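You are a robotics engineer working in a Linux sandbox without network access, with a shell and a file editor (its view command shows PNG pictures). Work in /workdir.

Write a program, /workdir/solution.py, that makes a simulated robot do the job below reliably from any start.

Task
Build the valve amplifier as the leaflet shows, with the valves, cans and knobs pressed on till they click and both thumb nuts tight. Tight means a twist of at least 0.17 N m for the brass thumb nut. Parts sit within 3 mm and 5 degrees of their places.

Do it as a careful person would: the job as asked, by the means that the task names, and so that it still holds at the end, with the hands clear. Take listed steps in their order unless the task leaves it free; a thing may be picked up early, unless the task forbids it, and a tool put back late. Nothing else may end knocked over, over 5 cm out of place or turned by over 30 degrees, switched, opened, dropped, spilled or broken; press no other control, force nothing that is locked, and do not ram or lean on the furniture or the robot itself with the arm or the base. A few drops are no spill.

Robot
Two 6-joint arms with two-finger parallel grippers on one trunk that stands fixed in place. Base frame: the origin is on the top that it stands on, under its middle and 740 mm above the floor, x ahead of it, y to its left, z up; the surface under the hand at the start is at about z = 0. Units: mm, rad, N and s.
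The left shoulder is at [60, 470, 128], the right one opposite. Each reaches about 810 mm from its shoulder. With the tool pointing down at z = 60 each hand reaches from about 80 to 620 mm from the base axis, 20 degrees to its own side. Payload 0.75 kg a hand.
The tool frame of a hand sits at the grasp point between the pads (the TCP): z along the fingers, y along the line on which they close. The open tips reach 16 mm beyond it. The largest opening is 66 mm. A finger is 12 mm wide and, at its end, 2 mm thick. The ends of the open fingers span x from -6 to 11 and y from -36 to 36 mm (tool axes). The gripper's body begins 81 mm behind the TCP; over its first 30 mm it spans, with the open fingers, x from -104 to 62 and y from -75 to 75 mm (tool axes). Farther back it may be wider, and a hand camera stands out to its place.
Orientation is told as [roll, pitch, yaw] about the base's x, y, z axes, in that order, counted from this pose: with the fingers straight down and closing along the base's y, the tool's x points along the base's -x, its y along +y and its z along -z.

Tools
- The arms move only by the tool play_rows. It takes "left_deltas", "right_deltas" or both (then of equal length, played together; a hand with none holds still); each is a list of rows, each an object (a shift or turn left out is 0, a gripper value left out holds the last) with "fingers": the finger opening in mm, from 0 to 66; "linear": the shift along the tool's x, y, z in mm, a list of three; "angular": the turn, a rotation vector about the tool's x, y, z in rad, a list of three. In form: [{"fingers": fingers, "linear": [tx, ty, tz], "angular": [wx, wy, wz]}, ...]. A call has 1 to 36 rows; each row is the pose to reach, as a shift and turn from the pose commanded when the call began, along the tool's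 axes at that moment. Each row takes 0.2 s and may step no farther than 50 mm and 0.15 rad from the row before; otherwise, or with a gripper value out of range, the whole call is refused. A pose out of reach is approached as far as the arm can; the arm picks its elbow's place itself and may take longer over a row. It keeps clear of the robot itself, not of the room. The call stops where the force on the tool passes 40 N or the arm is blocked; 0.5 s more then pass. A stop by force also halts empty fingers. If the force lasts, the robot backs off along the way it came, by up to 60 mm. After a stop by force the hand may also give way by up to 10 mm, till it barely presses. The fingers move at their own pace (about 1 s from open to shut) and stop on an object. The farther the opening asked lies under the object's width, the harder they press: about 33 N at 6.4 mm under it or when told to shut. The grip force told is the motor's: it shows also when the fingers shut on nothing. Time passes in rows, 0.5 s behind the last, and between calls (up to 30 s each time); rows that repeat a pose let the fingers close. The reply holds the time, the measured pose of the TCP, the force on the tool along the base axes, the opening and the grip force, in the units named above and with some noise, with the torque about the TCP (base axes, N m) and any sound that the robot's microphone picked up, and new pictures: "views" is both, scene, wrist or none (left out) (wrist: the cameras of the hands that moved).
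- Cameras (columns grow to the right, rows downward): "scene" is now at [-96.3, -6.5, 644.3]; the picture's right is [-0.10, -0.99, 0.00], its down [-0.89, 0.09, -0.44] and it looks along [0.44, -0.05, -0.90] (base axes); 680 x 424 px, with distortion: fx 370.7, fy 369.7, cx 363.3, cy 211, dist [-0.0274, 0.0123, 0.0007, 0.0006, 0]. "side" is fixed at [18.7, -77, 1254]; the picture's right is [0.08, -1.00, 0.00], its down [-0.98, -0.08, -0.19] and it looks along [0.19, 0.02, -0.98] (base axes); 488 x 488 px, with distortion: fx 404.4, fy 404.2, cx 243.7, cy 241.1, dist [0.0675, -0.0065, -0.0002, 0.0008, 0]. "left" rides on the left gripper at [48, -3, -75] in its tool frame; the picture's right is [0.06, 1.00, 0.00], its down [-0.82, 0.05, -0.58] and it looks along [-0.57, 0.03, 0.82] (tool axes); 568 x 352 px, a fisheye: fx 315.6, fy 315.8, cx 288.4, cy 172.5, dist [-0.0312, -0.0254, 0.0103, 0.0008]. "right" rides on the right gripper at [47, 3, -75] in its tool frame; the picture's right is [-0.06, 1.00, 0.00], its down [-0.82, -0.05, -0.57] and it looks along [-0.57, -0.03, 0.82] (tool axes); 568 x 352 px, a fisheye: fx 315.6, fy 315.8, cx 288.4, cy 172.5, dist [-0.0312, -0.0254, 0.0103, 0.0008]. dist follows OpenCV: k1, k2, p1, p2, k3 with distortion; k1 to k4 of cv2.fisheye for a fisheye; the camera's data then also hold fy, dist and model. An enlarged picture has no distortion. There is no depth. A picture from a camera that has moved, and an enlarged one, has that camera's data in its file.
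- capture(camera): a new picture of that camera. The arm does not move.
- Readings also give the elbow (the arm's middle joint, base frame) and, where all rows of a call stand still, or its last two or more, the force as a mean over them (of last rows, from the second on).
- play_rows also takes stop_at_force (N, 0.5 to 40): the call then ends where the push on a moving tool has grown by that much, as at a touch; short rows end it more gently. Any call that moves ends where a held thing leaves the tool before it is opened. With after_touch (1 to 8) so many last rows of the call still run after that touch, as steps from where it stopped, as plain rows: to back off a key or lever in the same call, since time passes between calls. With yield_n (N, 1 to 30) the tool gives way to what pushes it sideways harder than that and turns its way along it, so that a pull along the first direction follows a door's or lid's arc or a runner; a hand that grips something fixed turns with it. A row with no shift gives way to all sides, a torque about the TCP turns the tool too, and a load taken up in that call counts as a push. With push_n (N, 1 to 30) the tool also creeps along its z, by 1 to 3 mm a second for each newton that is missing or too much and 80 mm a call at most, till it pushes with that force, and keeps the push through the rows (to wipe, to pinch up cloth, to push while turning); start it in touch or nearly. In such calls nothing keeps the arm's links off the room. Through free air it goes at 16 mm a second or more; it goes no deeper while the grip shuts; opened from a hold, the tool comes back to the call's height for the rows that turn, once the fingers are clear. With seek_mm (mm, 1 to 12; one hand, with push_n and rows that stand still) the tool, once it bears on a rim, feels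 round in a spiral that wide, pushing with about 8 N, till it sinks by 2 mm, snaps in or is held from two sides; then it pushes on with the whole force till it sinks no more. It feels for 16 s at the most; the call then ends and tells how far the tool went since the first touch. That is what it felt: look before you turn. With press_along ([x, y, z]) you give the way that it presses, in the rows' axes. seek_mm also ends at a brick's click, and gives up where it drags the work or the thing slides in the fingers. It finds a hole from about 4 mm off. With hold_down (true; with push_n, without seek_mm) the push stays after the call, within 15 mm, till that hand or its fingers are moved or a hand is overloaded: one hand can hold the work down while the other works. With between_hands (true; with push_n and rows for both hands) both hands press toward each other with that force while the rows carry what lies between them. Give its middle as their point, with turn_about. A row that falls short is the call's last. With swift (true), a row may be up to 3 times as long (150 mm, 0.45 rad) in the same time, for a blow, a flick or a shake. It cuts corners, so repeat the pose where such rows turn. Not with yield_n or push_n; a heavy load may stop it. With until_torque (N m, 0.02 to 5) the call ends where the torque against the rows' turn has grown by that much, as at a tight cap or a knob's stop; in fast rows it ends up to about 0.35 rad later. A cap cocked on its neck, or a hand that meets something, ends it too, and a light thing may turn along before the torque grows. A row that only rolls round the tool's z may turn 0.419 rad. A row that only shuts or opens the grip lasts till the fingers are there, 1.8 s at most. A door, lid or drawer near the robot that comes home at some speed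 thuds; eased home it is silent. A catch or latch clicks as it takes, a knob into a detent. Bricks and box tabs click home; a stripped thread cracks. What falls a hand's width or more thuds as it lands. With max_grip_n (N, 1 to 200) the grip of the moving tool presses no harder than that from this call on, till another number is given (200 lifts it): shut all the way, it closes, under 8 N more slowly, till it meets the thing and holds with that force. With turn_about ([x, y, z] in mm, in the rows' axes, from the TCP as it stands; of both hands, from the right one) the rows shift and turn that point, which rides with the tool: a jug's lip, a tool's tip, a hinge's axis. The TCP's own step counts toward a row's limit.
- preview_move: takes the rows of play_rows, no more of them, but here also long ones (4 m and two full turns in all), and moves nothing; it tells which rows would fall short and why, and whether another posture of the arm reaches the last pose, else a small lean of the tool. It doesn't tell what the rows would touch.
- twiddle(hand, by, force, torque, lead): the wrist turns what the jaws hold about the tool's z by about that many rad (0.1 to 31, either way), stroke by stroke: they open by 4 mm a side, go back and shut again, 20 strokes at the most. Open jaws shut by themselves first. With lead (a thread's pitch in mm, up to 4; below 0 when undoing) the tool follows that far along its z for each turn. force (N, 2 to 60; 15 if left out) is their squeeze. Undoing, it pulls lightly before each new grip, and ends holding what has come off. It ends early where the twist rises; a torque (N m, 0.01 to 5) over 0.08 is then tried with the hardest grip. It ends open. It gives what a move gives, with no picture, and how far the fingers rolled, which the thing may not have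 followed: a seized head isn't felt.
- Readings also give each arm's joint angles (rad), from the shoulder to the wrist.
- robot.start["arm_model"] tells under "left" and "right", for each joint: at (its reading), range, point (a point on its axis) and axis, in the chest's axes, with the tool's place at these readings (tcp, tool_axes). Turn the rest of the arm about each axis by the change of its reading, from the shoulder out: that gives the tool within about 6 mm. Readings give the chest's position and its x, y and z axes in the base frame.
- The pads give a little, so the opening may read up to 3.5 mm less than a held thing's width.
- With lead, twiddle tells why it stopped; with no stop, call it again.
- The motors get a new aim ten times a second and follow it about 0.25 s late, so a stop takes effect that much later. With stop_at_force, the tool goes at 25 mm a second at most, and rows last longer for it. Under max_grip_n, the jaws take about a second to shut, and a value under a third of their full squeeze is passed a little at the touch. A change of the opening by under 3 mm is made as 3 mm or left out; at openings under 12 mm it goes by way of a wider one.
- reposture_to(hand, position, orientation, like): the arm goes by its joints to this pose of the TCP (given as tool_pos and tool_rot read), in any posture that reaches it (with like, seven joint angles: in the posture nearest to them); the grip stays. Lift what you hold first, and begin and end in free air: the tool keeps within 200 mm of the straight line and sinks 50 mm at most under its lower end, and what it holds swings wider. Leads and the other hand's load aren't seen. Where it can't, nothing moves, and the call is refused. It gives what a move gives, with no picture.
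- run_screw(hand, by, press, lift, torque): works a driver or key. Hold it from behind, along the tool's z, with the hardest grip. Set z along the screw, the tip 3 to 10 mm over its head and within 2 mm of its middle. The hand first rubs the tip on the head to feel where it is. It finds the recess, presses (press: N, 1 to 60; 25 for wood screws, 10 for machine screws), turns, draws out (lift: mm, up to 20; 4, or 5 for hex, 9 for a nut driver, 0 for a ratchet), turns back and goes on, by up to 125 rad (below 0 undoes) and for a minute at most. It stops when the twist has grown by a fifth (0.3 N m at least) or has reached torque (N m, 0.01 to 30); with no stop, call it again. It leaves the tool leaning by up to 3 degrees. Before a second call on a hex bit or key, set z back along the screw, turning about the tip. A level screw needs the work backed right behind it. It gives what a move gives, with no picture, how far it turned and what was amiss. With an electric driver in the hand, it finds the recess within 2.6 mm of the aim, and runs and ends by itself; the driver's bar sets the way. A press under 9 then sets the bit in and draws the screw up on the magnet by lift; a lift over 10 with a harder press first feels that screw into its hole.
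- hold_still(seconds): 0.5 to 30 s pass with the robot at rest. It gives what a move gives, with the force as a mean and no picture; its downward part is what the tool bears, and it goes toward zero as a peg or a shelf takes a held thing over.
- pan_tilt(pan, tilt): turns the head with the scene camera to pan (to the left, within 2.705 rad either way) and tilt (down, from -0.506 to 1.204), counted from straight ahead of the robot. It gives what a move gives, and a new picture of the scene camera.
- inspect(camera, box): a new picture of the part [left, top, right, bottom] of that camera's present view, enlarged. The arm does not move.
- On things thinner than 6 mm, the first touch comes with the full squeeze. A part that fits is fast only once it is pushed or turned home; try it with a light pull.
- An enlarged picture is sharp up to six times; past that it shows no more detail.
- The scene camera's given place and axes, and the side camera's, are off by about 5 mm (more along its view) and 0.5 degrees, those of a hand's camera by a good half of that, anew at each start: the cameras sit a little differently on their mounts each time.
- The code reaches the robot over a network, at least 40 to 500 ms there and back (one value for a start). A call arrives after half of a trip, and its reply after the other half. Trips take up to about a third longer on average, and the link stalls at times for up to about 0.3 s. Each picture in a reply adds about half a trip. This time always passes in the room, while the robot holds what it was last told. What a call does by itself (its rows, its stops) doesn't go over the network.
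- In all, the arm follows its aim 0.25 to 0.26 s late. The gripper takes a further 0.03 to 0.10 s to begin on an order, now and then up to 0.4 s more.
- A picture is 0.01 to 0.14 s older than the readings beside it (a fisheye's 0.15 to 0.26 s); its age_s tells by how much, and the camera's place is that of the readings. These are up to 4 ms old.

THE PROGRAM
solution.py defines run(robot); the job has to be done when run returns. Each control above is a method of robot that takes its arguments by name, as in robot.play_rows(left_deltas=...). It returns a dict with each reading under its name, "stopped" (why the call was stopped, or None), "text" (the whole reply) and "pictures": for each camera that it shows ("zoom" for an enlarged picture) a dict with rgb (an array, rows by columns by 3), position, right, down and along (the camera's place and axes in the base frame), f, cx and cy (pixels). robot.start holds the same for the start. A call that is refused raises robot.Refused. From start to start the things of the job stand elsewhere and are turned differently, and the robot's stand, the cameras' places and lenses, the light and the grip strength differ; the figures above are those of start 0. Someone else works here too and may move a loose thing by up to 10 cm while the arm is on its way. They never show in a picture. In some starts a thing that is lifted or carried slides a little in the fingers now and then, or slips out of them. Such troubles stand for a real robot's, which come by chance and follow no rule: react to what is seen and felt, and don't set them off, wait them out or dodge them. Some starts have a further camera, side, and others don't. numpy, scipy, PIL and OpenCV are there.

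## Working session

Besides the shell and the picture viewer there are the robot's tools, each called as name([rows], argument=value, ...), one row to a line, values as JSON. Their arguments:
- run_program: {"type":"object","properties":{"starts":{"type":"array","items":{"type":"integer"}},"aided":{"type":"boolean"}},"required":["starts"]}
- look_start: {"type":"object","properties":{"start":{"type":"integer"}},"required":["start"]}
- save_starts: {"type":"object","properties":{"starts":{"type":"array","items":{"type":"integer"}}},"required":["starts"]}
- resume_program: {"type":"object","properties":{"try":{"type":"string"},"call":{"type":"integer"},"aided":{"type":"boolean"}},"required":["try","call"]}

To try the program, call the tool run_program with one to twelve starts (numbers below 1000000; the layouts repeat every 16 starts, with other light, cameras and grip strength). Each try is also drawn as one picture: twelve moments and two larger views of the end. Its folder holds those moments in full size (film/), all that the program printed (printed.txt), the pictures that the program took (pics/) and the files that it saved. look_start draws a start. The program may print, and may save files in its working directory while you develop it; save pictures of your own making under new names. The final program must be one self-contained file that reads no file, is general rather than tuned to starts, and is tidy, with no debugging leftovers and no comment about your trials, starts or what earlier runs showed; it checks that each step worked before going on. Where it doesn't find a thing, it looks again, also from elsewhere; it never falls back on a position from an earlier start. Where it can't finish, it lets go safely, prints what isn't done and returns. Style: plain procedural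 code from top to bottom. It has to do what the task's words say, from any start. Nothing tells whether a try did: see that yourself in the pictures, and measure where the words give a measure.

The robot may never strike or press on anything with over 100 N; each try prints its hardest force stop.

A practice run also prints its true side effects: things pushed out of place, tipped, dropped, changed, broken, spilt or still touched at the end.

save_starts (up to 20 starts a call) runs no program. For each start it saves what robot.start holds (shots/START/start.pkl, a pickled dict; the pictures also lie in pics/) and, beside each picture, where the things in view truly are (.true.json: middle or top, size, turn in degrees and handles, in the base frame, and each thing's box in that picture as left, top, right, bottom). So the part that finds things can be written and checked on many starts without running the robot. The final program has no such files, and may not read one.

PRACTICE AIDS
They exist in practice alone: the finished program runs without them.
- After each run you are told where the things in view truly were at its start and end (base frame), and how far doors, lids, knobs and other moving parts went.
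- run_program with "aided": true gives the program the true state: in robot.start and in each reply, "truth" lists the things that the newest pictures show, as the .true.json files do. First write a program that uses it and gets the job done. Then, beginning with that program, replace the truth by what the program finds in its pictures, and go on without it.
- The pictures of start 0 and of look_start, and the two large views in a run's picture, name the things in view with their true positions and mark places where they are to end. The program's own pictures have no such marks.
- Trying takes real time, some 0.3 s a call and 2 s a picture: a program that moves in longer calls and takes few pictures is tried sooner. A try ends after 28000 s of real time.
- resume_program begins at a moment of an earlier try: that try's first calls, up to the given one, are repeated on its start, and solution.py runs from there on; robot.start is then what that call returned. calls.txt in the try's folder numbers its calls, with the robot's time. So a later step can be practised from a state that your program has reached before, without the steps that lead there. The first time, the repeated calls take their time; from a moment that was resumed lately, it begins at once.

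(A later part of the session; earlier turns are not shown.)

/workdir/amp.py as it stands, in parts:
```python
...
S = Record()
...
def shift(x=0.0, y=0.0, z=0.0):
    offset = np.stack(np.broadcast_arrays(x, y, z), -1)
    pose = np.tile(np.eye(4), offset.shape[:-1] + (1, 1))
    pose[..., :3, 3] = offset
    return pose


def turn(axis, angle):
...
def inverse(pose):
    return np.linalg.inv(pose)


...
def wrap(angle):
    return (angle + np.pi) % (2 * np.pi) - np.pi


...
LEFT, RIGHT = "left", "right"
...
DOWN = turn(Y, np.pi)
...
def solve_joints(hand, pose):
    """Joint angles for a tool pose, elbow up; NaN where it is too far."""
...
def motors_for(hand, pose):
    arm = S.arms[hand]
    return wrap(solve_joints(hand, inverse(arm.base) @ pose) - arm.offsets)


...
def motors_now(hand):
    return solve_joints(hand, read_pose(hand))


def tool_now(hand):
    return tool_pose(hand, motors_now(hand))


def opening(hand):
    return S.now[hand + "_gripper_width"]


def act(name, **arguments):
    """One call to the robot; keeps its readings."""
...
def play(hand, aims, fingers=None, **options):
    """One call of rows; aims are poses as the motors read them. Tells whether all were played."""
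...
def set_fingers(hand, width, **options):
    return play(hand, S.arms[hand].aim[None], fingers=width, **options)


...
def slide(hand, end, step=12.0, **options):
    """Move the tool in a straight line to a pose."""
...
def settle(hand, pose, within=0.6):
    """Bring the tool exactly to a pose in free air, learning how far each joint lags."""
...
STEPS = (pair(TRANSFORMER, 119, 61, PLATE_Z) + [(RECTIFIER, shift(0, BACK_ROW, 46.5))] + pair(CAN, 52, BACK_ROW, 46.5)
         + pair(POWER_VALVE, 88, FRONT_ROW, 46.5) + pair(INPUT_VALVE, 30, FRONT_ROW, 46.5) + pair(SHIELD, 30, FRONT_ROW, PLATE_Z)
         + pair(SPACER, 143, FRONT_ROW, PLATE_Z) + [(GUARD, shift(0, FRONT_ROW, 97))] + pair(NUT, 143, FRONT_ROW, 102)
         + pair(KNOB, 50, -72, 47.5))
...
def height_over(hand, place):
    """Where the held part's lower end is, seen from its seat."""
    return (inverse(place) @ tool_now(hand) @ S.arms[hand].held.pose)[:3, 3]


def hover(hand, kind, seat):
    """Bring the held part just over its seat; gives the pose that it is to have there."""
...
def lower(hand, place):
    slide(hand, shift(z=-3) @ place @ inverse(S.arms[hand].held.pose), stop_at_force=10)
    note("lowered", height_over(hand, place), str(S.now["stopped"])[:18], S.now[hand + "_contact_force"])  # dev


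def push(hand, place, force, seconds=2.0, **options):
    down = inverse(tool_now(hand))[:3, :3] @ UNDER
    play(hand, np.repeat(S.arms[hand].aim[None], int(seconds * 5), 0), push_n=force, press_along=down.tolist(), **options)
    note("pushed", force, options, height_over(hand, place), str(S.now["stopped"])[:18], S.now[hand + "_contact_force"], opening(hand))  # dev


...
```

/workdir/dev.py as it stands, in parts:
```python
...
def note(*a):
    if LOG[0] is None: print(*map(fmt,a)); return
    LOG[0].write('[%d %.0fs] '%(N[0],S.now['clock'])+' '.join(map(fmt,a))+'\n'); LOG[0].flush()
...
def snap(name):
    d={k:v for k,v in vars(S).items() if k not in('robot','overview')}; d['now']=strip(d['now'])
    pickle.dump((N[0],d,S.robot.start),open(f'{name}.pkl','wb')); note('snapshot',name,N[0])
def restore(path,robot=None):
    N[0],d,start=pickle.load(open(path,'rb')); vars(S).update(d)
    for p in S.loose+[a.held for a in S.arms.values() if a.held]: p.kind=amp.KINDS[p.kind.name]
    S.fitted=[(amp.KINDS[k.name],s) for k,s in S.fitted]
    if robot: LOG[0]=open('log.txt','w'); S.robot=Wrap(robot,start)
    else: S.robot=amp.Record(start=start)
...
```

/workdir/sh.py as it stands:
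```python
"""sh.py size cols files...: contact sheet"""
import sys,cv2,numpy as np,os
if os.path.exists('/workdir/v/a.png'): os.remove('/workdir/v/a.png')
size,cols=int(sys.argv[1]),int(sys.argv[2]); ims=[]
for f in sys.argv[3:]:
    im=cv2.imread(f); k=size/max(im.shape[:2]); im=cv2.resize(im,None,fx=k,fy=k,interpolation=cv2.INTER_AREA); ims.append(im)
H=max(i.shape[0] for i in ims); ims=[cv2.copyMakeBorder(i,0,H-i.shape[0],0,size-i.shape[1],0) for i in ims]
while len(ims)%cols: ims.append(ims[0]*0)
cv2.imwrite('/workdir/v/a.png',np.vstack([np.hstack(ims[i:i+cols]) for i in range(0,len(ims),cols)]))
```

```bash
cd /workdir && grep -v "settle\|travel" runs/018_start2/log.txt | cut -c1-260; grep -n "twiddle\|push_n" runs/018_start2/acts.txt | cut -c1-600; cat runs/018_start2/printed.txt | tail
```

```text
[673 1480s] ===== 14 thumb nut
[673 1480s]   grip right to move it [ 0.    0.   19.   -0.   -0.   -2.09] room 17.00 17.00 cost 22.00 reach 0.31 0
[673 1480s]   grip right to move it [ 0.    0.   19.   -0.17  0.22  1.3 ] room 7.25 9.95 cost 27.20 reach 0.31 0
[679 1492s] examined thumb nut 0.49 [ 197.91 -326.18    6.35] [ 0.58 -0.28 -0.65] [0.01 0.01 1.  ]
[679 1492s]   grip right to move it [ 0.    0.   19.    0.   -0.    1.05] room 15.28 15.28 cost 22.00 reach 0.37 66
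[685 1504s] last look 0.49 [ 0.01  0.03 -0.11]
[688 1510s] descended [ 0.18 -1.14 -0.59] [  3.82   3.   -11.27] None
[689 1511s] closed right 23.70 [-0.59  0.98 19.17 -0.   -0.    1.06]
[691 1513s] held right [0.41] [-0.92 -1.47  0.52  0.    0.02  0.  ] [0.41, 0.31, 0.32, 0.32]
[701 1517s] survey []
[701 1517s] set down right for left [140.  35.   7.] 67.00 [ 0.01  0.02 -1.  ]
[707 1536s] held right [0.41] [ 0.18 -0.2  -0.32  0.    0.    0.  ] [0.41, 0.33, 0.32, 0.4]
[710 1544s]   grip right to move it [ 0.    0.   19.   -0.17  0.22  1.3 ] room 7.25 9.95 cost 27.20 reach 0.31 0
[710 1544s]   grip left to fit it [ 0.    0.   19.   -0.   -0.   -1.31] room 17.00 17.00 cost 0.00 reach 0.73 0
[710 1544s]   grip right to move it [ 0.    0.   19.    0.   -0.    1.05] room 17.00 17.00 cost 22.00 reach 0.49 0
[717 1561s] examined thumb nut 0.49 [139.74  36.04   6.39] [-0.26  1.04 -0.61] [ 0.01 -0.01  1.  ]
[717 1561s]   grip left to fit it [ 0.    0.   19.   -0.   -0.   -1.31] room 15.54 16.67 cost 0.00 reach 0.72 0
[721 1568s] last look 0.47 [-0.1  -0.29 -0.3 ]
[724 1575s] descended [ 0.48 -0.85 -1.34] [ 7.06  2.86 -3.84] None
[725 1576s] closed left 23.70 [-0.59  1.18 19.43 -0.   -0.01 -1.31]
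[727 1578s] held left [0.27] [-0.05 -0.31 -0.11 -0.   -0.04 -0.  ] [0.27, 0.23, 0.17, 0.18]
[727 1578s] snapshot h14 727
[727 1578s] turn 3.21 7.70 0.53 [-1.    0.57  1.09 -0.07  1.5  -1.06]
[730 1583s] held left [0.31 0.38] [-1.08  0.23 -0.37 -0.    0.01  0.  ] [0.34, 0.26, 0.34, 0.31]
[735 1594s] lowered [-0.19  0.36  4.93] stopped in row 3 ( [-2.0, 1.1, -3.8]
[736 1612s] pushed 6 {'seek_mm': 3} [-0.18 -0.24  4.02] None [-0.6, -0.2, 15.5] 23.40
[737 1615s] pushed 1.50 {} [-0.12 -0.09  4.12] None [-2.6, 2.6, 5.4] 23.40
[738 1681s] twiddled [-1.78  2.64  8.41] None 0.2]
right_mean force: [0.04, 0.16, 0.13]
right_wrist_torque: [0.04, 0.0, 0.0]
right_gripper_width: 35.8
right_gripper_force: 0.1
right_joint angles: [0.002, -0.625, 0.0, 1.845, -0.003, 1.864, 0.002]
right_elbow: [-67.0, -470.0, 406.0]
chest position: [-0.0, 0.0, 127.8]
chest axes: [[1.0, 0.0, 0.0], [0.0, 1.0, 0.0], [0.0, 0.0, 1.0]]
head pan, tilt: [-0.098, 0.981]
fingers rolled: 12.043
strokes: 7
[739 1748s] twiddled [-1.6   2.79 -0.76] None 
right_mean force: [-0.06, -0.29, -0.05]
right_wrist_torque: [-0.01, 0.0, 0.0]
right_gripper_width: 35.8
right_gripper_force: 0.0
right_joint angles: [0.002, -0.625, 0.0, 1.845, -0.003, 1.864, 0.002]
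right_elbow: [-67.0, -470.0, 406.0]
chest position: [-0.0, 0.0, 127.8]
chest axes: [[1.0, 0.0, 0.0], [0.0, 1.0, 0.0], [0.0, 0.0, 1.0]]
head pan, tilt: [-0.098, 0.981]
fingers rolled: 12.584
strokes: 7
[740 1809s] twiddled [-2.97  1.79 -1.79] None ]
right_mean force: [0.1, -0.03, -0.02]
right_wrist_torque: [0.04, 0.01, 0.01]
right_gripper_width: 35.8
right_gripper_force: 0.1
right_joint angles: [0.002, -0.625, 0.0, 1.845, -0.003, 1.864, 0.002]
right_elbow: [-67.0, -470.0, 406.0]
chest position: [-0.0, 0.0, 127.8]
chest axes: [[1.0, 0.0, 0.0], [0.0, 1.0, 0.0], [0.0, 0.0, 1.0]]
head pan, tilt: [-0.098, 0.981]
fingers rolled: 14.992
strokes: 6
[741 1868s] twiddled [-10.82  -9.13   9.95] the grip shut on nothing 27]
right_wrist_torque: [-0.01, -0.01, -0.01]
right_gripper_width: 35.8
right_gripper_force: 0.1
right_joint angles: [0.002, -0.625, 0.0, 1.845, -0.003, 1.864, 0.002]
right_elbow: [-67.0, -470.0, 406.0]
chest position: [-0.0, 0.0, 127.8]
chest axes: [[1.0, 0.0, 0.0], [0.0, 1.0, 0.0], [0.0, 0.0, 1.0]]
head pan, tilt: [-0.098, 0.981]
fingers rolled: 0.716
strokes: 2
stopped: the grip shut on nothing
[743 1872s] snapshot s15 743
[743 1872s] ===== 15 thumb nut
[743 1872s]   grip right to fit it [ 0.    0.   19.    0.   -0.    2.36] room -4.14 9.95 cost 0.00 reach 0.17 0
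[751 1892s] examined thumb nut 0.50 [  52.61 -334.89    5.14] [ 0.02 -0.24 -1.86] [-0. -0.  1.]
[751 1892s]   grip right to fit it [ 0.    0.   19.    0.   -0.    1.05] room -7.64 -7.64 cost 0.00 reach 0.17 342
[755 1903s] Traceback (most recent call last):
  File "solution.py", line 8, in run
    hand=next((h for h in (LEFT,RIGHT) if S.arms[h].held),None) or fetch(kind,seat); snap(f'h{i}'); fit(hand,kind,seat); snap(f's{i+1}')
                                                                   ~~~~~^^^^^^^^^^^
  File "/workdir/amp.py", line 1411, in fetch
    use = pick(plan.hand, part, bound_for)
  File "/workdir/amp.py", line 1275, in pick
    approach(hand, part.pose @ grip @ shift(z=-BACK_OFF))
    ~~~~~~~~^^^^^^^^^^^^^^^^^^^^^^^^^^^^^^^^^^^^^^^^^^^^^
  File "/workdir/amp.py", line 783, in approach
    ~~~~~~^^^^^^^^^^^^
    raise Trouble("the hand met something on its way")
amp.Trouble: the hand met something on its way

63:736 play_rows {'left_deltas': 10, 'push_n': 6, 'press_along': [-0.03302657585870082, 0.012066452014222007, 0.9993816318218172], 'seek_mm': 3} t=1612.1 p=[323.3, 37.0, 123.9] F=[-0.6, -0.2, 15.5] w=23.4 g=29.4 stop=None the left tool went since the first touch: [-0.1, 0.4, -0.8]
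64:737 play_rows {'left_deltas': 10, 'push_n': 1.5, 'press_along': [-0.028099320352935064, 0.028760436513911868, 0.9991913057504217]} t=1615.0 p=[323.2, 37.0, 124.0] F=[-2.6, 2.6, 5.4] w=23.4 g=29.0 stop=None 
65:738 twiddle {'hand': 'left', 'by': 15, 'force': 15, 'torque': 0.25, 'lead': 0.8} t=1680.9 p=[325.1, 36.8, 128.1] F=[-2.9, 3.8, -1.2] w=57.3 g=0.1 stop=None fingers rolled: 12.043 | strokes: 7
66:739 twiddle {'hand': 'left', 'by': 15, 'force': 15, 'torque': 0.25, 'lead': 0.8} t=1747.5 p=[325.0, 36.8, 118.9] F=[0.0, 0.4, -0.7] w=38.1 g=0.1 stop=None fingers rolled: 12.584 | strokes: 7
67:740 twiddle {'hand': 'left', 'by': 15, 'force': 15, 'torque': 0.25, 'lead': 0.8} t=1809.1 p=[325.1, 37.0, 117.9] F=[-0.9, 2.0, -1.3] w=37.8 g=0.1 stop=None fingers rolled: 14.992 | strokes: 6
68:741 twiddle {'hand': 'left', 'by': 15, 'force': 15, 'torque': 0.25, 'lead': 0.8} t=1868.4 p=[334.2, 24.6, 129.5] F=[3.1, -3.3, -0.7] w=0.0 g=23.2 stop=the grip shut on nothing fingers rolled: 0.716 | strokes: 2 | stopped: the grip shut on nothing
333.11080622673035
```

View /workdir/runs/018_start2/film.png

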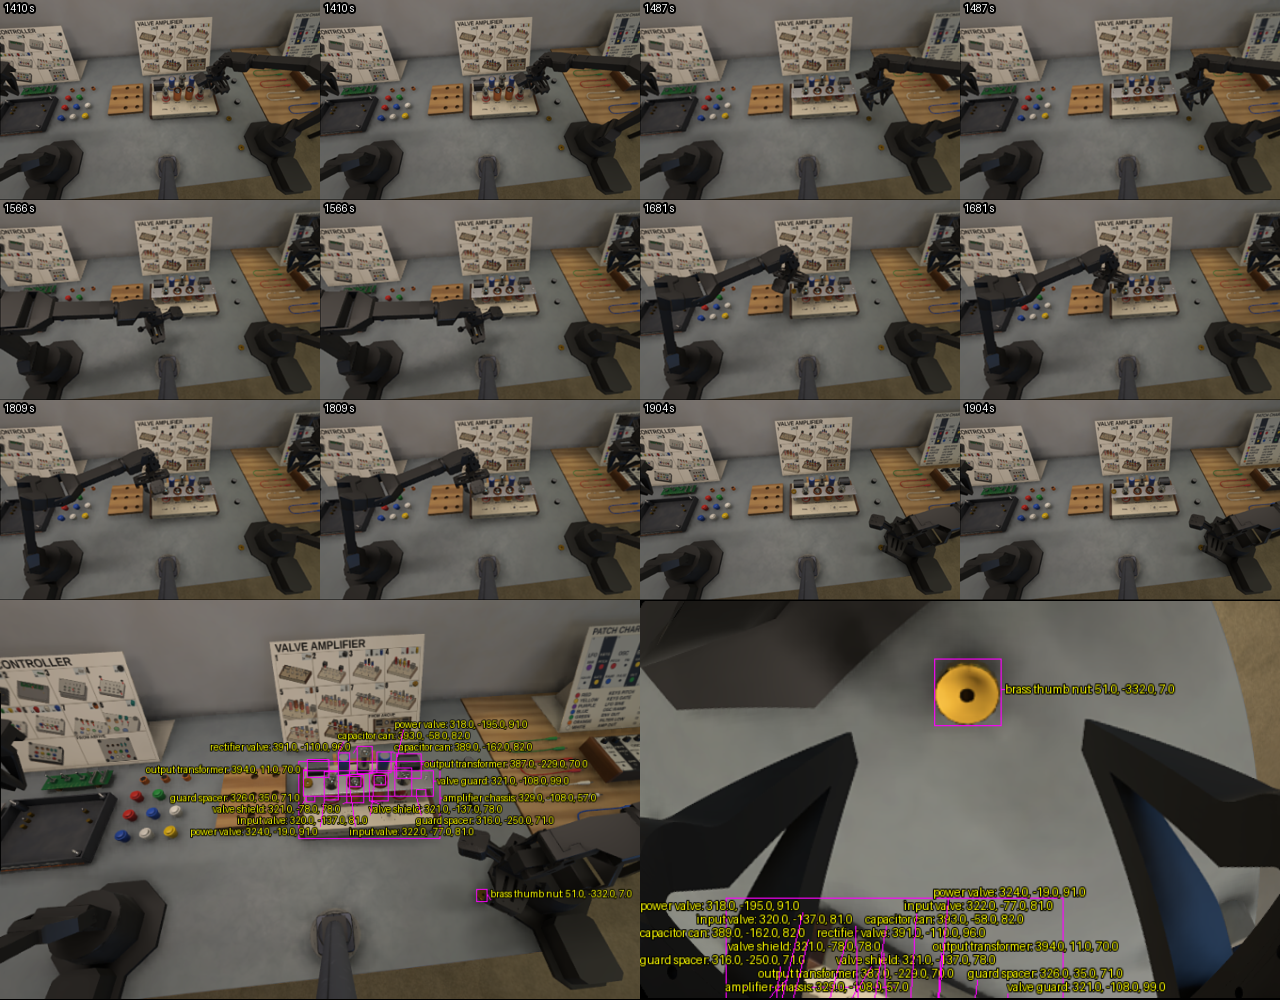

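```bash
cd /workdir && tail -14 runs/018_start2/acts.txt | cut -c1-420; tail -12 runs/018_start2/log.txt | head -5| cut -c1-200; grep "travel\|settle" runs/018_start2/log.txt | tail -5; tail -22 runs/018_start2/calls.txt | cut -c1-250; python3 sh.py 300 4 runs/018_start2/seen/*held*.jpg runs/018_start2/seen/075*.jpg
```

```text
742 play_rows {'left_deltas': 1, 'fingers': 12.0} t=1870.1 p=[334.4, 24.6, 129.5] F=[-1.6, 0.7, -1.7] w=12.2 g=0.0 stop=None 
743 play_rows {'left_deltas': 5} t=1871.9 p=[333.7, 27.9, 177.5] F=[-3.1, 5.6, -3.4] w=12.2 g=0.0 stop=None 
744 reposture_to {'hand': 'left'} t=1873.2 p=[335.4, 30.3, 180.4] F=[-3.9, 6.3, -1.8] w=12.2 g=0.0 stop=None 
745 play_rows {'left_deltas': 34} t=1880.9 p=[225.9, 472.3, 312.8] F=[2.3, -0.6, 1.8] w=12.2 g=0.1 stop=None 
746 play_rows {'right_deltas': 17, 'fingers': 66.0} t=1886.2 p=[53.6, -322.3, 126.7] F=[0.5, -0.2, 1.9] w=65.6 g=0.0 stop=None 
747 play_rows {'right_deltas': 1, 'fingers': 66.0} t=1887.3 p=[53.6, -322.5, 126.6] F=[0.7, 0.3, 1.5] w=65.6 g=0.0 stop=None 
748 inspect {'camera': 'right', 'box': [210, 36, 374, 198]}
749 play_rows {'right_deltas': 6, 'fingers': 66.0} t=1890.5 p=[69.7, -342.5, 126.3] F=[0.2, 3.2, 1.3] w=65.6 g=0.0 stop=None 
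750 play_rows {'right_deltas': 1, 'fingers': 66.0} t=1891.6 p=[69.8, -342.6, 126.0] F=[0.4, 2.4, 1.4] w=65.6 g=0.1 stop=None 
751 inspect {'camera': 'right', 'box': [204, 26, 378, 196]}
752 play_rows {'right_deltas': 18} t=1897.5 p=[60.7, -332.3, 72.1] F=[1.0, -0.6, 3.3] w=65.6 g=0.0 stop=None 
753 play_rows {'right_deltas': 6} t=1899.6 p=[56.2, -333.3, 68.4] F=[1.1, 0.2, 2.8] w=65.6 g=0.0 stop=None 
754 play_rows {'right_deltas': 6} t=1901.7 p=[56.3, -333.6, 66.7] F=[0.4, 0.3, 2.9] w=65.6 g=0.1 stop=None 
755 play_rows {'right_deltas': 6} t=1903.3 p=[56.8, -334.1, 68.6] F=[0.4, -0.9, 2.2] w=65.6 g=0.0 stop=None right hand out of reach, approached as far as the arm can: row 4 (row 4: the arm would meet the robot's body; short by 4.0 mm and 0.017 rad)
  File "/workdir/amp.py", line 1411, in fetch
    use = pick(plan.hand, part, bound_for)
  File "/workdir/amp.py", line 1275, in pick
    approach(hand, part.pose @ grip @ shift(z=-BACK_OFF))
    ~~~~~~~~^^^^^^^^^^^^^^^^^^^^^^^^^^^^^^^^^^^^^^^^^^^^^
[751 1892s]   travel right [  55.32 -331.41   68.41] ways 11 lack 0 [23.33 -5.19]
[753 1900s]    settle right [1.28 2.59 4.96] [  3.74  15.46  10.6    4.92 -10.42  -1.24]
[754 1902s]    settle right [1.38 2.29 3.28] [ 3.92 16.18  3.86  5.33 -0.72  7.67]
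    settle(hand, pose)
  File "/workdir/amp.py", line 268, in settle
734 1592.5 s play_rows
735 1594.4 s play_rows
736 1612.1 s play_rows
737 1615.0 s play_rows
738 1680.9 s twiddle
739 1747.5 s twiddle
740 1809.1 s twiddle
741 1868.4 s twiddle
742 1870.1 s play_rows
743 1871.9 s play_rows
744 1873.2 s reposture_to
745 1880.9 s play_rows
746 1886.2 s play_rows
747 1887.3 s play_rows
748 1887.7 s inspect
749 1890.5 s play_rows
750 1891.6 s play_rows
751 1891.9 s inspect
752 1897.5 s play_rows
753 1899.6 s play_rows
754 1901.7 s play_rows
755 1903.3 s play_rows
```

View /workdir/v/a.png

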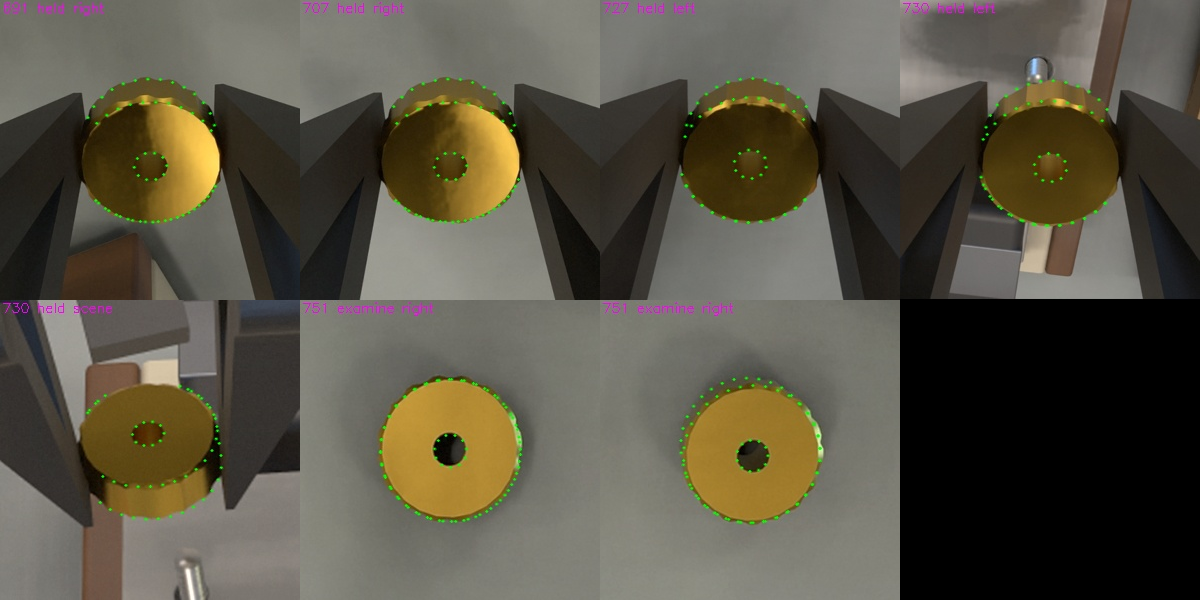

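```bash
cd /workdir && cat > solution.py <<'E'
import sys; sys.path.insert(0,'/workdir')
from dev import *; from amp import *
def tr():
    r=act('inspect',camera='left',box=[230,60,350,200])
    return [(t['centre'],t['yaw'],t['tilt']) for t in r.get('truth',[]) if 'nut' in t['name']]
def roll(hand,by,step,**o):
    arm=S.arms[hand]; n=int(abs(by)/step)+1
    aims=arm.aim@turn(Z,np.linspace(0,by,n+1)[1:]); q=solve_joints(hand,aims[-1])
    ok=play(hand,aims,**o)
    if ok: arm.goal=arm.goal+by*np.eye(6)[5]
    t=tool_now(hand)
    note('roll',by,ok,str(S.now['stopped'])[:60],'q6',motors_now(hand)[5],'lag',1000*(q-motors_now(hand))[5],'T',S.now[hand+'_wrist_torque'],'F',S.now[hand+'_contact_force'],t[:3,3],opening(hand))
    return ok
def run(robot):
    restore('/workdir/runs/018_start2/h14.pkl',robot)
    try:
        kind,seat=STEPS[14]; hand=LEFT
        place=hover(hand,kind,seat); lower(hand,place); note(tr())
        snap('low')
        slide(hand,shift(z=1)@place@inverse(S.arms[hand].held.pose)); note(height_over(hand,place),S.now['left_contact_force'],tr())
        for k in range(9):
            set_fingers(hand,0)
            ok=True
            while ok and S.arms[hand].goal[5]<2.3:
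                ok=roll(hand,min(2.6-S.arms[hand].goal[5],1.3),0.15,until_torque=0.12); note(tr())
            if not ok: break
            set_fingers(hand,34)
            roll(hand,-2.6-S.arms[hand].goal[5],0.4); note(tr())
        snap('seated')
        for k in range(12):
            roll(hand,0.04,0.02); note(tr())
    except Exception: note(traceback.format_exc()[-900:])
E
```

```text
(no output)
```

resume_program(try="018_start2", call=727, aided=true)

```text
start 2: the program ran to its end; ended at 1765 s after 122 calls; force stops 0; side effects: none; picture: runs/019_start2/film.png
truly, at the start (base frame, mm): amplifier chassis middle [329.0, -108.0, 57.0], turned -92.0 degrees; valve guard middle [478.0, -100.0, 19.0], turned -90.0 degrees; output transformer middle [484.0, -315.0, 25.0], turned 56.0 degrees; valve shield middle [315.0, -485.0, 33.0], turned 23.0 degrees; guard spacer middle [124.0, -214.0, 26.0], turned -19.0 degrees; output transformer middle [544.0, -443.0, 25.0], turned -120.0 degrees; valve shield middle [356.0, -365.0, 33.0], turned 2.0 degrees; guard spacer middle [180.0, -102.0, 26.0], turned -26.0 degrees; rectifier valve middle [328.0, 325.0, 16.0], turned 164.0 degrees; capacitor can middle [105.0, 128.0, 15.0], turned 137.0 degrees; capacitor can middle [506.0, 143.0, 15.0], turned 98.0 degrees; input valve middle [495.0, 234.0, 15.0], turned 172.0 degrees; input valve middle [475.0, 351.0, 15.0], turned 102.0 degrees; power valve middle [497.0, 172.0, 45.0], turned -10.0 degrees; power valve middle [191.0, 280.0, 15.0], turned 92.0 degrees; brass thumb nut middle [51.0, -332.0, 7.0], turned 162.0 degrees
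truly, at the end (base frame, mm): amplifier chassis middle [329.0, -108.0, 57.0], turned -92.0 degrees; valve guard middle [321.0, -107.0, 100.0], turned 88.0 degrees; output transformer middle [387.0, -229.0, 70.0], turned 88.0 degrees; valve shield middle [321.0, -137.0, 78.0], turned 153.0 degrees; guard spacer middle [316.0, -250.0, 71.0], turned -10.0 degrees; output transformer middle [394.0, 11.0, 70.0], turned -92.0 degrees; valve shield middle [321.0, -78.0, 78.0], turned 113.0 degrees; guard spacer middle [325.0, 35.0, 71.0], turned -87.0 degrees; rectifier valve middle [391.0, -109.0, 96.0], turned 11.0 degrees; capacitor can middle [392.0, -57.0, 82.0], turned 1.0 degrees; capacitor can middle [389.0, -161.0, 82.0], turned -92.0 degrees; input valve middle [320.0, -137.0, 81.0], turned -10.0 degrees; input valve middle [322.0, -77.0, 81.0], turned -73.0 degrees; power valve middle [323.0, -19.0, 91.0], turned -127.0 degrees; power valve middle [318.0, -195.0, 91.0], turned -28.0 degrees; brass thumb nut middle [51.0, -332.0, 7.0], turned 162.0 degrees
```

```bash
cd /workdir && grep -v "settle\|travel" runs/019_start2/log.txt | cut -c1-200 | python3 -c "
import sys
out=''
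for l in sys.stdin:
    l=l.rstrip()
    if '] [(' in l or l.endswith('[]'): out+=' '+l.split('s]',1)[1]
    else: out+='\n'+l
print(out)"; grep heard runs/019_start2/acts.txt | cut -c1-300
```

```text
[727 1578s] turn 3.21 7.70 0.53 [-1.    0.57  1.09 -0.07  1.5  -1.06]
[730 1583s] held left [0.34 0.41] [-1.09  0.37 -0.65 -0.    0.03  0.  ] [0.38, 0.38, 0.38, 0.37]
[735 1594s] lowered [-0.04  0.19 12.67] stopped in row 2 ( [-2.7, 4.8, -1.8]  [([51.0, -332.0, 7.0], 162.0, 0)]
[736 1594s] snapshot low 736  [-0.48  0.17  8.  ] [1.8, -3.5, 1.2] [([51.0, -332.0, 7.0], 162.0, 0)]
[740 1600s] roll 1.30 True None q6 0.21 lag -0.67 T [0.14, -0.02, 0.0] F [0.5, 1.2, -0.5] [325.11  34.06 127.43] 23.70  [([51.0, -332.0, 7.0], 162.0, 0)]
[742 1604s] roll 1.30 True None q6 1.50 lag 1.90 T [0.11, 0.03, -0.01] F [1.5, -0.1, -1.3] [326.8   34.17 128.43] 23.70  [([51.0, -332.0, 7.0], 162.0, 0)]
[744 1607s] roll 1.08 True None q6 2.58 lag 0.66 T [0.11, 0.03, -0.05] F [3.8, -4.1, 1.4] [326.8   32.06 129.35] 23.70  [([51.0, -332.0, 7.0], 162.0, 0)]
[747 1613s] roll -5.20 True None q6 -2.60 lag -17.32 T [0.0, 0.02, -0.03] F [0.0, -0.9, -0.9] [323.5   31.86 127.62] 33.60  [([51.0, -332.0, 7.0], 162.0, 0)]
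[750 1617s] roll 1.30 True None q6 -1.32 lag 1.64 T [0.07, 0.02, 0.02] F [0.9, -0.9, -0.2] [324.99  32.36 127.92] 23.40  [([51.0, -332.0, 7.0], 162.0, 0)]
[752 1620s] roll 1.30 True None q6 -0.02 lag 5.51 T [0.06, -0.05, 0.03] F [0.1, 2.1, -0.3] [325.    33.06 127.93] 23.40  [([51.0, -332.0, 7.0], 162.0, 0)]
[754 1624s] roll 1.30 True None q6 1.28 lag 5.08 T [0.15, 0.15, 0.03] F [2.9, -2.6, 0.4] [325.79  33.07 128.03] 23.00  [([51.0, -332.0, 7.0], 162.0, 0)]
[756 1627s] roll 1.30 True None q6 2.58 lag 4.06 T [0.2, 0.04, -0.01] F [4.2, -6.1, 0.1] [325.89  32.46 128.13] 23.40  [([51.0, -332.0, 7.0], 162.0, 0)]
[759 1633s] roll -5.20 True None q6 -2.60 lag -20.25 T [-0.11, -0.04, -0.01] F [-0.9, 2.1, -2.4] [324.6   32.36 128.63] 34.20  [([51.0, -332.0, 7.0], 162.0, 0)]
[762 1637s] roll 1.30 True None q6 -1.31 lag -1.80 T [0.14, 0.02, -0.01] F [1.4, 1.0, -0.2] [325.    32.47 129.53] 23.00  [([51.0, -332.0, 7.0], 162.0, 0)]
[764 1640s] roll 1.30 True None q6 -0.02 lag 1.06 T [-0.01, -0.03, 0.05] F [0.2, -1.2, -0.7] [325.2   32.87 129.43] 23.40  [([51.0, -332.0, 7.0], 162.0, 0)]
[766 1644s] roll 1.30 True None q6 1.28 lag 1.34 T [0.15, 0.12, 0.05] F [2.2, -2.3, -0.7] [325.7   32.98 129.42] 23.00  [([51.0, -332.0, 7.0], 162.0, 0)]
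[768 1647s] roll 1.30 True None q6 2.58 lag 8.25 T [0.26, 0.04, 0.06] F [3.3, -5.8, 0.5] [325.7   32.57 129.54] 23.00  [([51.0, -332.0, 7.0], 162.0, 0)]
[771 1653s] roll -5.20 True None q6 -2.60 lag -19.95 T [-0.02, 0.01, 0.0] F [-0.1, -0.3, -1.4] [324.    32.07 129.22] 34.20  [([51.0, -332.0, 7.0], 162.0, 0)]
[774 1657s] roll 1.30 True None q6 -1.33 lag 9.89 T [0.22, 0.1, 0.03] F [2.6, -2.9, -0.6] [325.6   32.78 129.82] 23.40  [([51.0, -332.0, 7.0], 162.0, 0)]
[776 1661s] roll 1.30 True None q6 -0.02 lag 2.75 T [-0.02, -0.03, 0.07] F [-0.3, 2.2, 1.3] [325.5   32.67 129.83] 23.40  [([51.0, -332.0, 7.0], 162.0, 0)]
[778 1664s] roll 1.30 True None q6 1.28 lag 1.39 T [0.1, 0.11, 0.03] F [1.5, -2.2, -0.2] [325.4   32.78 129.82] 23.40  [([51.0, -332.0, 7.0], 162.0, 0)]
[780 1667s] roll 1.30 True None q6 2.58 lag 4.19 T [0.23, 0.05, 0.04] F [3.0, -2.2, 0.5] [325.5   32.78 129.82] 23.00  [([51.0, -332.0, 7.0], 162.0, 0)]
[783 1673s] roll -5.20 True None q6 -2.61 lag -10.15 T [0.01, -0.02, -0.02] F [-0.6, 0.6, -0.7] [323.7   31.87 130.12] 34.20  [([51.0, -332.0, 7.0], 162.0, 0)]
[786 1678s] roll 1.30 True None q6 -1.32 lag 3.91 T [0.11, 0.05, 0.05] F [-0.2, 1.2, 0.0] [325.1   32.68 130.42] 23.40  [([51.0, -332.0, 7.0], 162.0, 0)]
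[788 1681s] roll 1.30 True None q6 -0.02 lag 2.33 T [0.03, 0.03, 0.07] F [0.9, 1.4, -0.6] [325.2   33.08 130.12] 23.40  [([51.0, -332.0, 7.0], 162.0, 0)]
[790 1684s] roll 1.30 True None q6 1.28 lag 4.48 T [0.23, 0.18, 0.03] F [2.8, -2.6, -0.2] [325.7   33.19 130.21] 23.40  [([51.0, -332.0, 7.0], 162.0, 0)]
[792 1687s] roll 1.30 True None q6 2.58 lag 4.48 T [0.16, -0.03, 0.03] F [0.7, 0.0, -0.6] [325.8   32.68 130.42] 23.40  [([51.0, -332.0, 7.0], 162.0, 0)]
[795 1693s] roll -5.20 True None q6 -2.61 lag -11.35 T [-0.03, 0.0, -0.06] F [1.3, -2.1, -0.4] [324.7   31.07 130.84] 34.20  [([51.0, -332.0, 7.0], 162.0, 0)]
[798 1697s] roll 1.30 True None q6 -1.32 lag 5.90 T [0.18, 0.01, 0.01] F [1.4, 0.0, 3.0] [324.4   32.18 130.52] 23.40  [([51.0, -332.0, 7.0], 162.0, 0)]
[800 1700s] roll 1.30 True None q6 -0.02 lag 2.51 T [0.0, -0.02, 0.04] F [0.5, 0.6, -0.7] [324.81  33.68 130.62] 23.40  [([51.0, -332.0, 7.0], 162.0, 0)]
[802 1704s] roll 1.30 True None q6 1.28 lag 6.14 T [0.17, 0.18, 0.04] F [2.8, 0.2, -0.3] [326.2   33.68 130.63] 23.40  [([51.0, -332.0, 7.0], 162.0, 0)]
[804 1707s] roll 1.30 True None q6 2.58 lag 0.24 T [0.29, -0.11, 0.07] F [2.7, -3.7, 0.1] [326.5   32.28 130.65] 23.40  [([51.0, -332.0, 7.0], 162.0, 0)]
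[807 1713s] roll -5.20 True None q6 -2.60 lag -12.74 T [0.04, 0.01, -0.02] F [0.4, 0.2, -0.2] [323.2   31.67 129.92] 34.20  [([51.0, -332.0, 7.0], 162.0, 0)]
[810 1717s] roll 1.30 True None q6 -1.32 lag 1.60 T [0.02, 0.04, 0.04] F [-0.2, -1.1, -1.2] [325.3   32.89 130.92] 23.40  [([51.0, -332.0, 7.0], 162.0, 0)]
[812 1720s] roll 1.30 True None q6 -0.02 lag 4.60 T [-0.04, 0.06, 0.01] F [1.4, 0.8, 0.3] [325.2   32.78 130.83] 23.40  [([51.0, -332.0, 7.0], 162.0, 0)]
[814 1724s] roll 1.30 True None q6 1.28 lag 2.77 T [0.21, 0.25, 0.05] F [3.7, -2.3, -0.3] [325.2   32.99 130.81] 23.40  [([51.0, -332.0, 7.0], 162.0, 0)]
[816 1727s] roll 1.30 True None q6 2.58 lag 0.78 T [0.12, 0.04, 0.01] F [0.9, -0.9, 0.2] [325.2   32.79 130.93] 23.40  [([51.0, -332.0, 7.0], 162.0, 0)]
[819 1732s] roll -5.20 True None q6 -2.60 lag -18.09 T [0.05, -0.02, 0.0] F [1.6, -1.2, 0.6] [323.5   31.28 131.62] 34.60  [([51.0, -332.0, 7.0], 162.0, 0)]
[822 1737s] roll 1.30 True None q6 -1.32 lag 3.46 T [0.13, 0.0, 0.04] F [1.0, -0.3, 0.9] [324.3   32.39 131.82] 23.00  [([51.0, -332.0, 7.0], 162.0, 0)]
[824 1740s] roll 1.30 False stopped in row 9 (left hand): the held thing left the tool;  q6 -0.29 lag 275.92 T [0.13, 0.08, 0.0] F [1.5, -3.2, 3.2] [327.9   35.01 132.53] 0.00  [([51.0, -332.0, 7.0], 162.0, 0)]
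[825 1740s] snapshot seated 825
[826 1742s] roll 0.04 True None q6 -0.27 lag 4.08 T [-0.1, -0.05, 0.0] F [-1.3, 1.6, -0.1] [329.69  36.42 132.72] 0.00  [([51.0, -332.0, 7.0], 162.0, 0)]
[828 1744s] roll 0.04 True None q6 -0.22 lag 1.58 T [-0.16, -0.03, 0.01] F [-1.0, 1.3, -1.2] [329.99  36.62 132.82] 0.00  [([51.0, -332.0, 7.0], 162.0, 0)]
[830 1746s] roll 0.04 True None q6 -0.19 lag 5.03 T [-0.07, -0.02, 0.01] F [-1.7, 2.5, -1.1] [330.2   36.93 133.02] 0.00  [([51.0, -332.0, 7.0], 162.0, 0)]
[832 1748s] roll 0.04 True None q6 -0.15 lag 6.29 T [-0.02, 0.0, 0.02] F [-1.3, 0.1, -0.5] [330.5   36.83 133.22] 0.00  [([51.0, -332.0, 7.0], 162.0, 0)]
[834 1750s] roll 0.04 True None q6 -0.11 lag 4.90 T [-0.02, 0.04, 0.02] F [-1.2, 1.0, 0.2] [330.7   36.92 133.24] 0.00  [([51.0, -332.0, 7.0], 162.0, 0)]
[836 1752s] roll 0.04 True None q6 -0.07 lag 9.37 T [-0.06, 0.07, -0.01] F [-0.3, 0.7, -0.1] [331.    37.02 133.24] 0.00  [([51.0, -332.0, 7.0], 162.0, 0)]
[838 1754s] roll 0.04 True None q6 -0.03 lag 9.56 T [-0.01, 0.0, 0.0] F [-0.1, 0.6, -0.5] [331.2   37.42 133.05] 0.00  [([51.0, -332.0, 7.0], 162.0, 0)]
[840 1756s] roll 0.04 True None q6 0.02 lag 3.48 T [0.06, 0.06, 0.02] F [1.1, -0.2, 0.5] [330.6   37.62 133.54] 0.00  [([51.0, -332.0, 7.0], 162.0, 0)]
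[842 1758s] roll 0.04 True None q6 0.06 lag 1.52 T [-0.07, -0.05, 0.02] F [-2.9, 4.3, -1.1] [330.3   37.22 133.74] 0.00  [([51.0, -332.0, 7.0], 162.0, 0)]
[844 1760s] roll 0.04 True None q6 0.09 lag 5.63 T [0.06, 0.05, 0.04] F [0.5, -1.2, 1.1] [330.7   37.32 133.95] 0.00  [([51.0, -332.0, 7.0], 162.0, 0)]
[846 1762s] roll 0.04 True None q6 0.14 lag 3.55 T [-0.05, -0.08, 0.0] F [-2.2, 3.8, -0.8] [330.1   37.53 133.73] 0.00  [([51.0, -332.0, 7.0], 162.0, 0)]
[848 1764s] roll 0.04 True None q6 0.18 lag 1.93 T [0.03, 0.08, 0.03] F [0.9, -1.9, 0.9] [331.1   36.92 134.05] 0.00  [([51.0, -332.0, 7.0], 162.0, 0)]
```

```bash
cd /workdir && cat > solution.py <<'E'
import sys; sys.path.insert(0,'/workdir')
from dev import *; from amp import *
def roll(hand,by,step,**o):
    arm=S.arms[hand]; n=int(abs(by)/step)+1
    aims=arm.aim@turn(Z,np.linspace(0,by,n+1)[1:]); q=solve_joints(hand,aims[-1])
    ok=play(hand,aims,**o)
    if ok: arm.goal=arm.goal+by*np.eye(6)[5]
    t=tool_now(hand)
    note('roll',by,o,ok,'lag',(1000*(q-motors_now(hand))).round(),'Tz',S.now[hand+'_wrist_torque'][2],'F',S.now[hand+'_contact_force'],t[:3,3],opening(hand))
    return ok
def run(robot):
    restore('/workdir/runs/018_start2/h14.pkl',robot)
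    try:
        kind,seat=STEPS[14]; hand=LEFT
        place=hover(hand,kind,seat); roll(hand,-2.6-S.arms[hand].goal[5],0.4)
        for k in range(3):
            roll(hand,5.2,0.4); roll(hand,-5.2,0.4)
        for k in range(3):
            roll(hand,5.2,0.15,until_torque=0.15); roll(hand,-5.2,0.4)
        lower(hand,place); push(hand,place,6,seek_mm=3); push(hand,place,1.5)
        snap('low')
        for k in range(10):
            ok=roll(hand,2.6-S.arms[hand].goal[5],0.15,until_torque=0.15)
            if not ok: break
            set_fingers(hand,34)
            roll(hand,-2.6-S.arms[hand].goal[5],0.4)
            goal=place@shift(z=19+max(4-0.6*k,0))@DOWN; goal=goal@turn(Z,wrap(-2.6-motors_for(hand,goal)[5]))
            settle(hand,goal)
            set_fingers(hand,0); note(tool_now(hand)[:3,3]-goal[:3,3])
        snap('seated')
        for k in range(10):
            roll(hand,0.04,0.02)
    except Exception: note(traceback.format_exc()[-900:])
E
```

```text
(no output)
```

resume_program(try="018_start2", call=727)

```text
start 2: the program ran to its end; ended at 1837 s after 88 calls; force stops 0; side effects: amp nut1 is still touched; picture: runs/020_start2/film.png
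truly, at the start (base frame, mm): amplifier chassis middle [329.0, -108.0, 57.0], turned -92.0 degrees; valve guard middle [478.0, -100.0, 19.0], turned -90.0 degrees; output transformer middle [484.0, -315.0, 25.0], turned 56.0 degrees; valve shield middle [315.0, -485.0, 33.0], turned 23.0 degrees; guard spacer middle [124.0, -214.0, 26.0], turned -19.0 degrees; output transformer middle [544.0, -443.0, 25.0], turned -120.0 degrees; valve shield middle [356.0, -365.0, 33.0], turned 2.0 degrees; guard spacer middle [180.0, -102.0, 26.0], turned -26.0 degrees; rectifier valve middle [328.0, 325.0, 16.0], turned 164.0 degrees; capacitor can middle [105.0, 128.0, 15.0], turned 137.0 degrees; capacitor can middle [506.0, 143.0, 15.0], turned 98.0 degrees; input valve middle [495.0, 234.0, 15.0], turned 172.0 degrees; input valve middle [475.0, 351.0, 15.0], turned 102.0 degrees; power valve middle [497.0, 172.0, 45.0], turned -10.0 degrees; power valve middle [191.0, 280.0, 15.0], turned 92.0 degrees; brass thumb nut middle [51.0, -332.0, 7.0], turned 162.0 degrees
truly, at the end (base frame, mm): amplifier chassis middle [329.0, -107.0, 57.0], turned -92.0 degrees; valve guard middle [321.0, -108.0, 101.0], turned 88.0 degrees; output transformer middle [387.0, -229.0, 70.0], turned 88.0 degrees; valve shield middle [321.0, -137.0, 78.0], turned 153.0 degrees; guard spacer middle [316.0, -250.0, 71.0], turned -10.0 degrees; output transformer middle [394.0, 11.0, 70.0], turned -92.0 degrees; valve shield middle [321.0, -77.0, 78.0], turned 113.0 degrees; guard spacer middle [325.0, 35.0, 71.0], turned -87.0 degrees; rectifier valve middle [391.0, -109.0, 96.0], turned 11.0 degrees; capacitor can middle [392.0, -57.0, 82.0], turned 1.0 degrees; capacitor can middle [389.0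, -161.0, 82.0], turned -92.0 degrees; input valve middle [320.0, -137.0, 81.0], turned -10.0 degrees; input valve middle [322.0, -77.0, 81.0], turned -73.0 degrees; power valve middle [323.0, -19.0, 91.0], turned -127.0 degrees; power valve middle [318.0, -195.0, 91.0], turned -28.0 degrees; brass thumb nut middle [51.0, -332.0, 7.0], turned 162.0 degrees
```

```bash
cd /workdir && grep -v "settle\|travel" runs/020_start2/log.txt | cut -c1-200; grep heard runs/020_start2/acts.txt | cut -c1-300
```

```text
[727 1578s] turn 3.21 7.70 0.53 [-1.    0.57  1.09 -0.07  1.5  -1.06]
[730 1583s] held left [0.31 0.41] [-1.03  0.19 -0.41 -0.    0.04  0.  ] [0.36, 0.34, 0.34, 0.36]
[735 1594s] roll -1.52 {} True lag [ -4. -16. -15.  17.  10. -19.] Tz 0.00 F [-0.5, 1.0, -0.2] [323.95  34.5  137.88] 23.70
[736 1598s] roll 5.20 {} True lag [ -4. -19. -10.  17.   7.   2.] Tz 0.00 F [0.6, -1.0, 1.3] [324.35  34.1  137.78] 23.70
[737 1602s] roll -5.20 {} True lag [ -3. -21.  -9.  14.   8. -19.] Tz 0.01 F [0.7, -1.8, 0.9] [324.75  33.89 137.2 ] 23.70
[738 1605s] roll 5.20 {} True lag [ -4. -22.  -7.  15.   4.   2.] Tz 0.00 F [-2.3, 3.6, -1.1] [324.75  34.19 137.29] 23.70
[739 1609s] roll -5.20 {} True lag [ -4. -22.  -8.  14.   9. -23.] Tz -0.03 F [0.8, 0.1, -0.1] [324.95  33.59 136.9 ] 23.70
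[740 1613s] roll 5.20 {} True lag [ -4. -22. -11.  15.  11.   1.] Tz 0.03 F [-2.3, 2.7, -1.4] [324.94  33.99 135.79] 23.70
[741 1616s] roll -5.20 {} True lag [ -4. -23. -10.  17.   9. -21.] Tz -0.02 F [1.2, 0.1, 1.1] [324.54  33.79 135.98] 23.70
[742 1624s] roll 5.20 {'until_torque': 0.15} True lag [ -5. -23. -15.  16.  12.  -2.] Tz -0.01 F [-0.5, 0.8, 1.0] [324.64  34.28 134.38] 23.70
[743 1628s] roll -5.20 {} True lag [ -4. -25.  -9.  16.   7. -23.] Tz -0.02 F [-1.9, 1.3, -1.2] [324.54  33.98 135.28] 23.70
[744 1636s] roll 5.20 {'until_torque': 0.15} True lag [ -4. -25. -14.  16.  14.  -5.] Tz 0.00 F [2.0, -3.3, 2.6] [324.44  33.67 133.48] 23.70
[745 1639s] roll -5.20 {} True lag [ -4. -26.  -5.  15.   7. -20.] Tz 0.02 F [-0.4, 0.6, -0.4] [325.04  33.28 136.  ] 23.70
[746 1647s] roll 5.20 {'until_torque': 0.15} True lag [ -4. -27.  -9.  17.   8.  -1.] Tz 0.01 F [-1.3, 0.8, 0.0] [324.54  33.77 134.18] 23.70
[747 1651s] roll -5.20 {} True lag [ -4. -27.  -7.  16.   8. -25.] Tz 0.00 F [-1.2, 3.6, -1.4] [324.74  33.47 134.59] 23.70
[748 1653s] lowered [ 0.62  0.47 12.61] stopped in row 7 ( [-0.2, 0.9, -0.5]
[749 1663s] pushed 6 {'seek_mm': 3} [-2.01  1.63  4.52] stopped in row 10  [1.9, -3.2, 6.7] 23.40
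[750 1666s] pushed 1.50 {} [-2.04  1.6   4.52] None [1.1, -0.6, -0.3] 23.40
[750 1666s] snapshot low 750
[751 1674s] roll 4.76 {'until_torque': 0.15} True lag [-11. -12. -14.  19.  20.   3.] Tz 0.07 F [2.5, -2.0, -7.4] [327.61  30.96 124.94] 23.40
[753 1679s] roll -5.20 {} True lag [ -6. -10. -16.  22.  13. -22.] Tz 0.00 F [0.0, 0.0, -0.6] [324.12  30.86 125.41] 34.20
[759 1690s] [-0.47  0.71 -1.26]
[760 1698s] roll 5.20 {'until_torque': 0.15} True lag [ 4. -8. -4.  4. -0.  8.] Tz 0.03 F [-3.6, 3.3, 3.4] [323.62  33.28 122.93] 23.40
[762 1703s] roll -5.20 {} True lag [  1.  -9.  -9.  -1.   3. -14.] Tz 0.00 F [-0.2, 0.2, 1.5] [325.42  35.17 120.34] 34.60
[767 1713s] [-0.38 -1.68  0.72]
[768 1721s] roll 5.20 {'until_torque': 0.15} True lag [ 4. -9.  1.  2. -5. 10.] Tz 0.04 F [-2.3, -0.6, 2.1] [325.62  32.39 124.43] 23.00
[770 1726s] roll -5.20 {} True lag [ -0. -14.  -5.   1.  -2. -17.] Tz 0.02 F [0.2, -0.5, 0.5] [327.41  34.38 120.21] 34.20
[772 1729s] [-0.48 -0.2  -1.98]
[773 1737s] roll 5.20 {'until_torque': 0.15} True lag [  5. -13.   1.   4.  -3.  10.] Tz 0.06 F [-2.5, -0.2, 0.9] [324.41  32.97 120.72] 23.40
[775 1742s] roll -5.20 {} True lag [  1. -12.  -9.  -2.   4. -15.] Tz -0.05 F [0.7, -2.3, 6.8] [326.51  35.16 118.23] 34.60
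[780 1752s] [-0.48 -0.4  -0.97]
[781 1760s] roll 5.20 {'until_torque': 0.15} True lag [  4. -10.  -5.   5.   2.   6.] Tz 0.04 F [-2.4, 2.3, -0.7] [324.61  32.88 121.42] 23.40
[783 1764s] roll -5.20 {} True lag [  1. -10.  -7.  -1.   2. -12.] Tz -0.05 F [-0.3, -0.5, 0.8] [326.61  34.67 120.53] 34.60
[788 1774s] [-0.48 -0.9  -0.17]
[789 1782s] roll 5.20 {'until_torque': 0.15} True lag [ 4. -9.  0.  4. -4. 10.] Tz 0.05 F [-3.1, 2.1, 1.1] [324.82  32.67 121.74] 23.40
[791 1787s] roll -5.20 {} True lag [  0. -11.  -5.  -0.  -0. -14.] Tz 0.00 F [0.6, 0.0, 0.5] [326.91  34.76 118.85] 34.60
[796 1797s] [-0.38 -1.12 -1.24]
[797 1805s] roll 5.20 {'until_torque': 0.15} True lag [ 4. -8. -5.  2.  1.  8.] Tz 0.02 F [-0.2, -2.8, 5.5] [325.21  32.66 120.05] 23.70
[799 1810s] roll -5.20 {} True lag [  0. -11.  -5.   3.   1. -14.] Tz 0.02 F [-1.3, 0.4, 1.0] [326.5   33.66 118.53] 33.60
[804 1820s] [-0.6   0.39 -2.9 ]
[805 1822s] roll 5.20 {'until_torque': 0.15} False lag [  -2.   -8.   -6.    1.    6. 4231.] Tz -0.12 F [-0.4, 1.4, 1.2] [326.7   33.76 118.63] 24.00
[805 1822s] snapshot seated 805
[806 1824s] roll 0.04 {} True lag [ 0. -4. -9.  2.  5. 33.] Tz 0.13 F [-2.1, 3.0, -2.2] [326.7   33.76 118.64] 24.00
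[807 1825s] roll 0.04 {} True lag [-1. -5. -8.  3.  3. 37.] Tz 0.16 F [2.8, -3.1, 6.6] [326.8   33.76 118.63] 24.00
[808 1827s] roll 0.04 {} True lag [ -0.  -4. -10.   2.   5.  41.] Tz 0.29 F [2.4, -3.4, 3.1] [326.8   33.76 118.64] 24.00
[809 1828s] roll 0.04 {} True lag [-2. -5. -8.  5.  5. 37.] Tz 0.28 F [-1.2, 1.3, -5.0] [327.09  33.77 118.63] 24.00
[810 1830s] roll 0.04 {} True lag [-1. -6. -7.  1.  4. 41.] Tz 0.21 F [0.5, -1.8, -2.7] [327.5   33.96 118.54] 24.00
[811 1831s] roll 0.04 {} True lag [-2. -5. -8.  2.  5. 37.] Tz 0.21 F [0.1, 1.4, -3.9] [327.6   33.86 118.64] 24.00
[812 1833s] roll 0.04 {} True lag [-1. -7. -5.  1.  3. 37.] Tz 0.20 F [-2.0, 1.2, -5.1] [327.7   33.76 118.74] 23.70
[813 1834s] roll 0.04 {} True lag [-1. -8. -3.  1.  1. 38.] Tz 0.15 F [1.0, -1.2, -0.3] [327.6   33.56 118.65] 23.70
[814 1836s] roll 0.04 {} True lag [-2. -8. -4.  3.  2. 37.] Tz 0.13 F [0.5, 0.1, -1.5] [327.6   33.46 118.64] 23.70
[815 1837s] roll 0.04 {} True lag [-2. -7. -5.  6.  3. 28.] Tz 0.11 F [0.7, -0.5, 0.5] [327.19  33.17 118.62] 23.40
```

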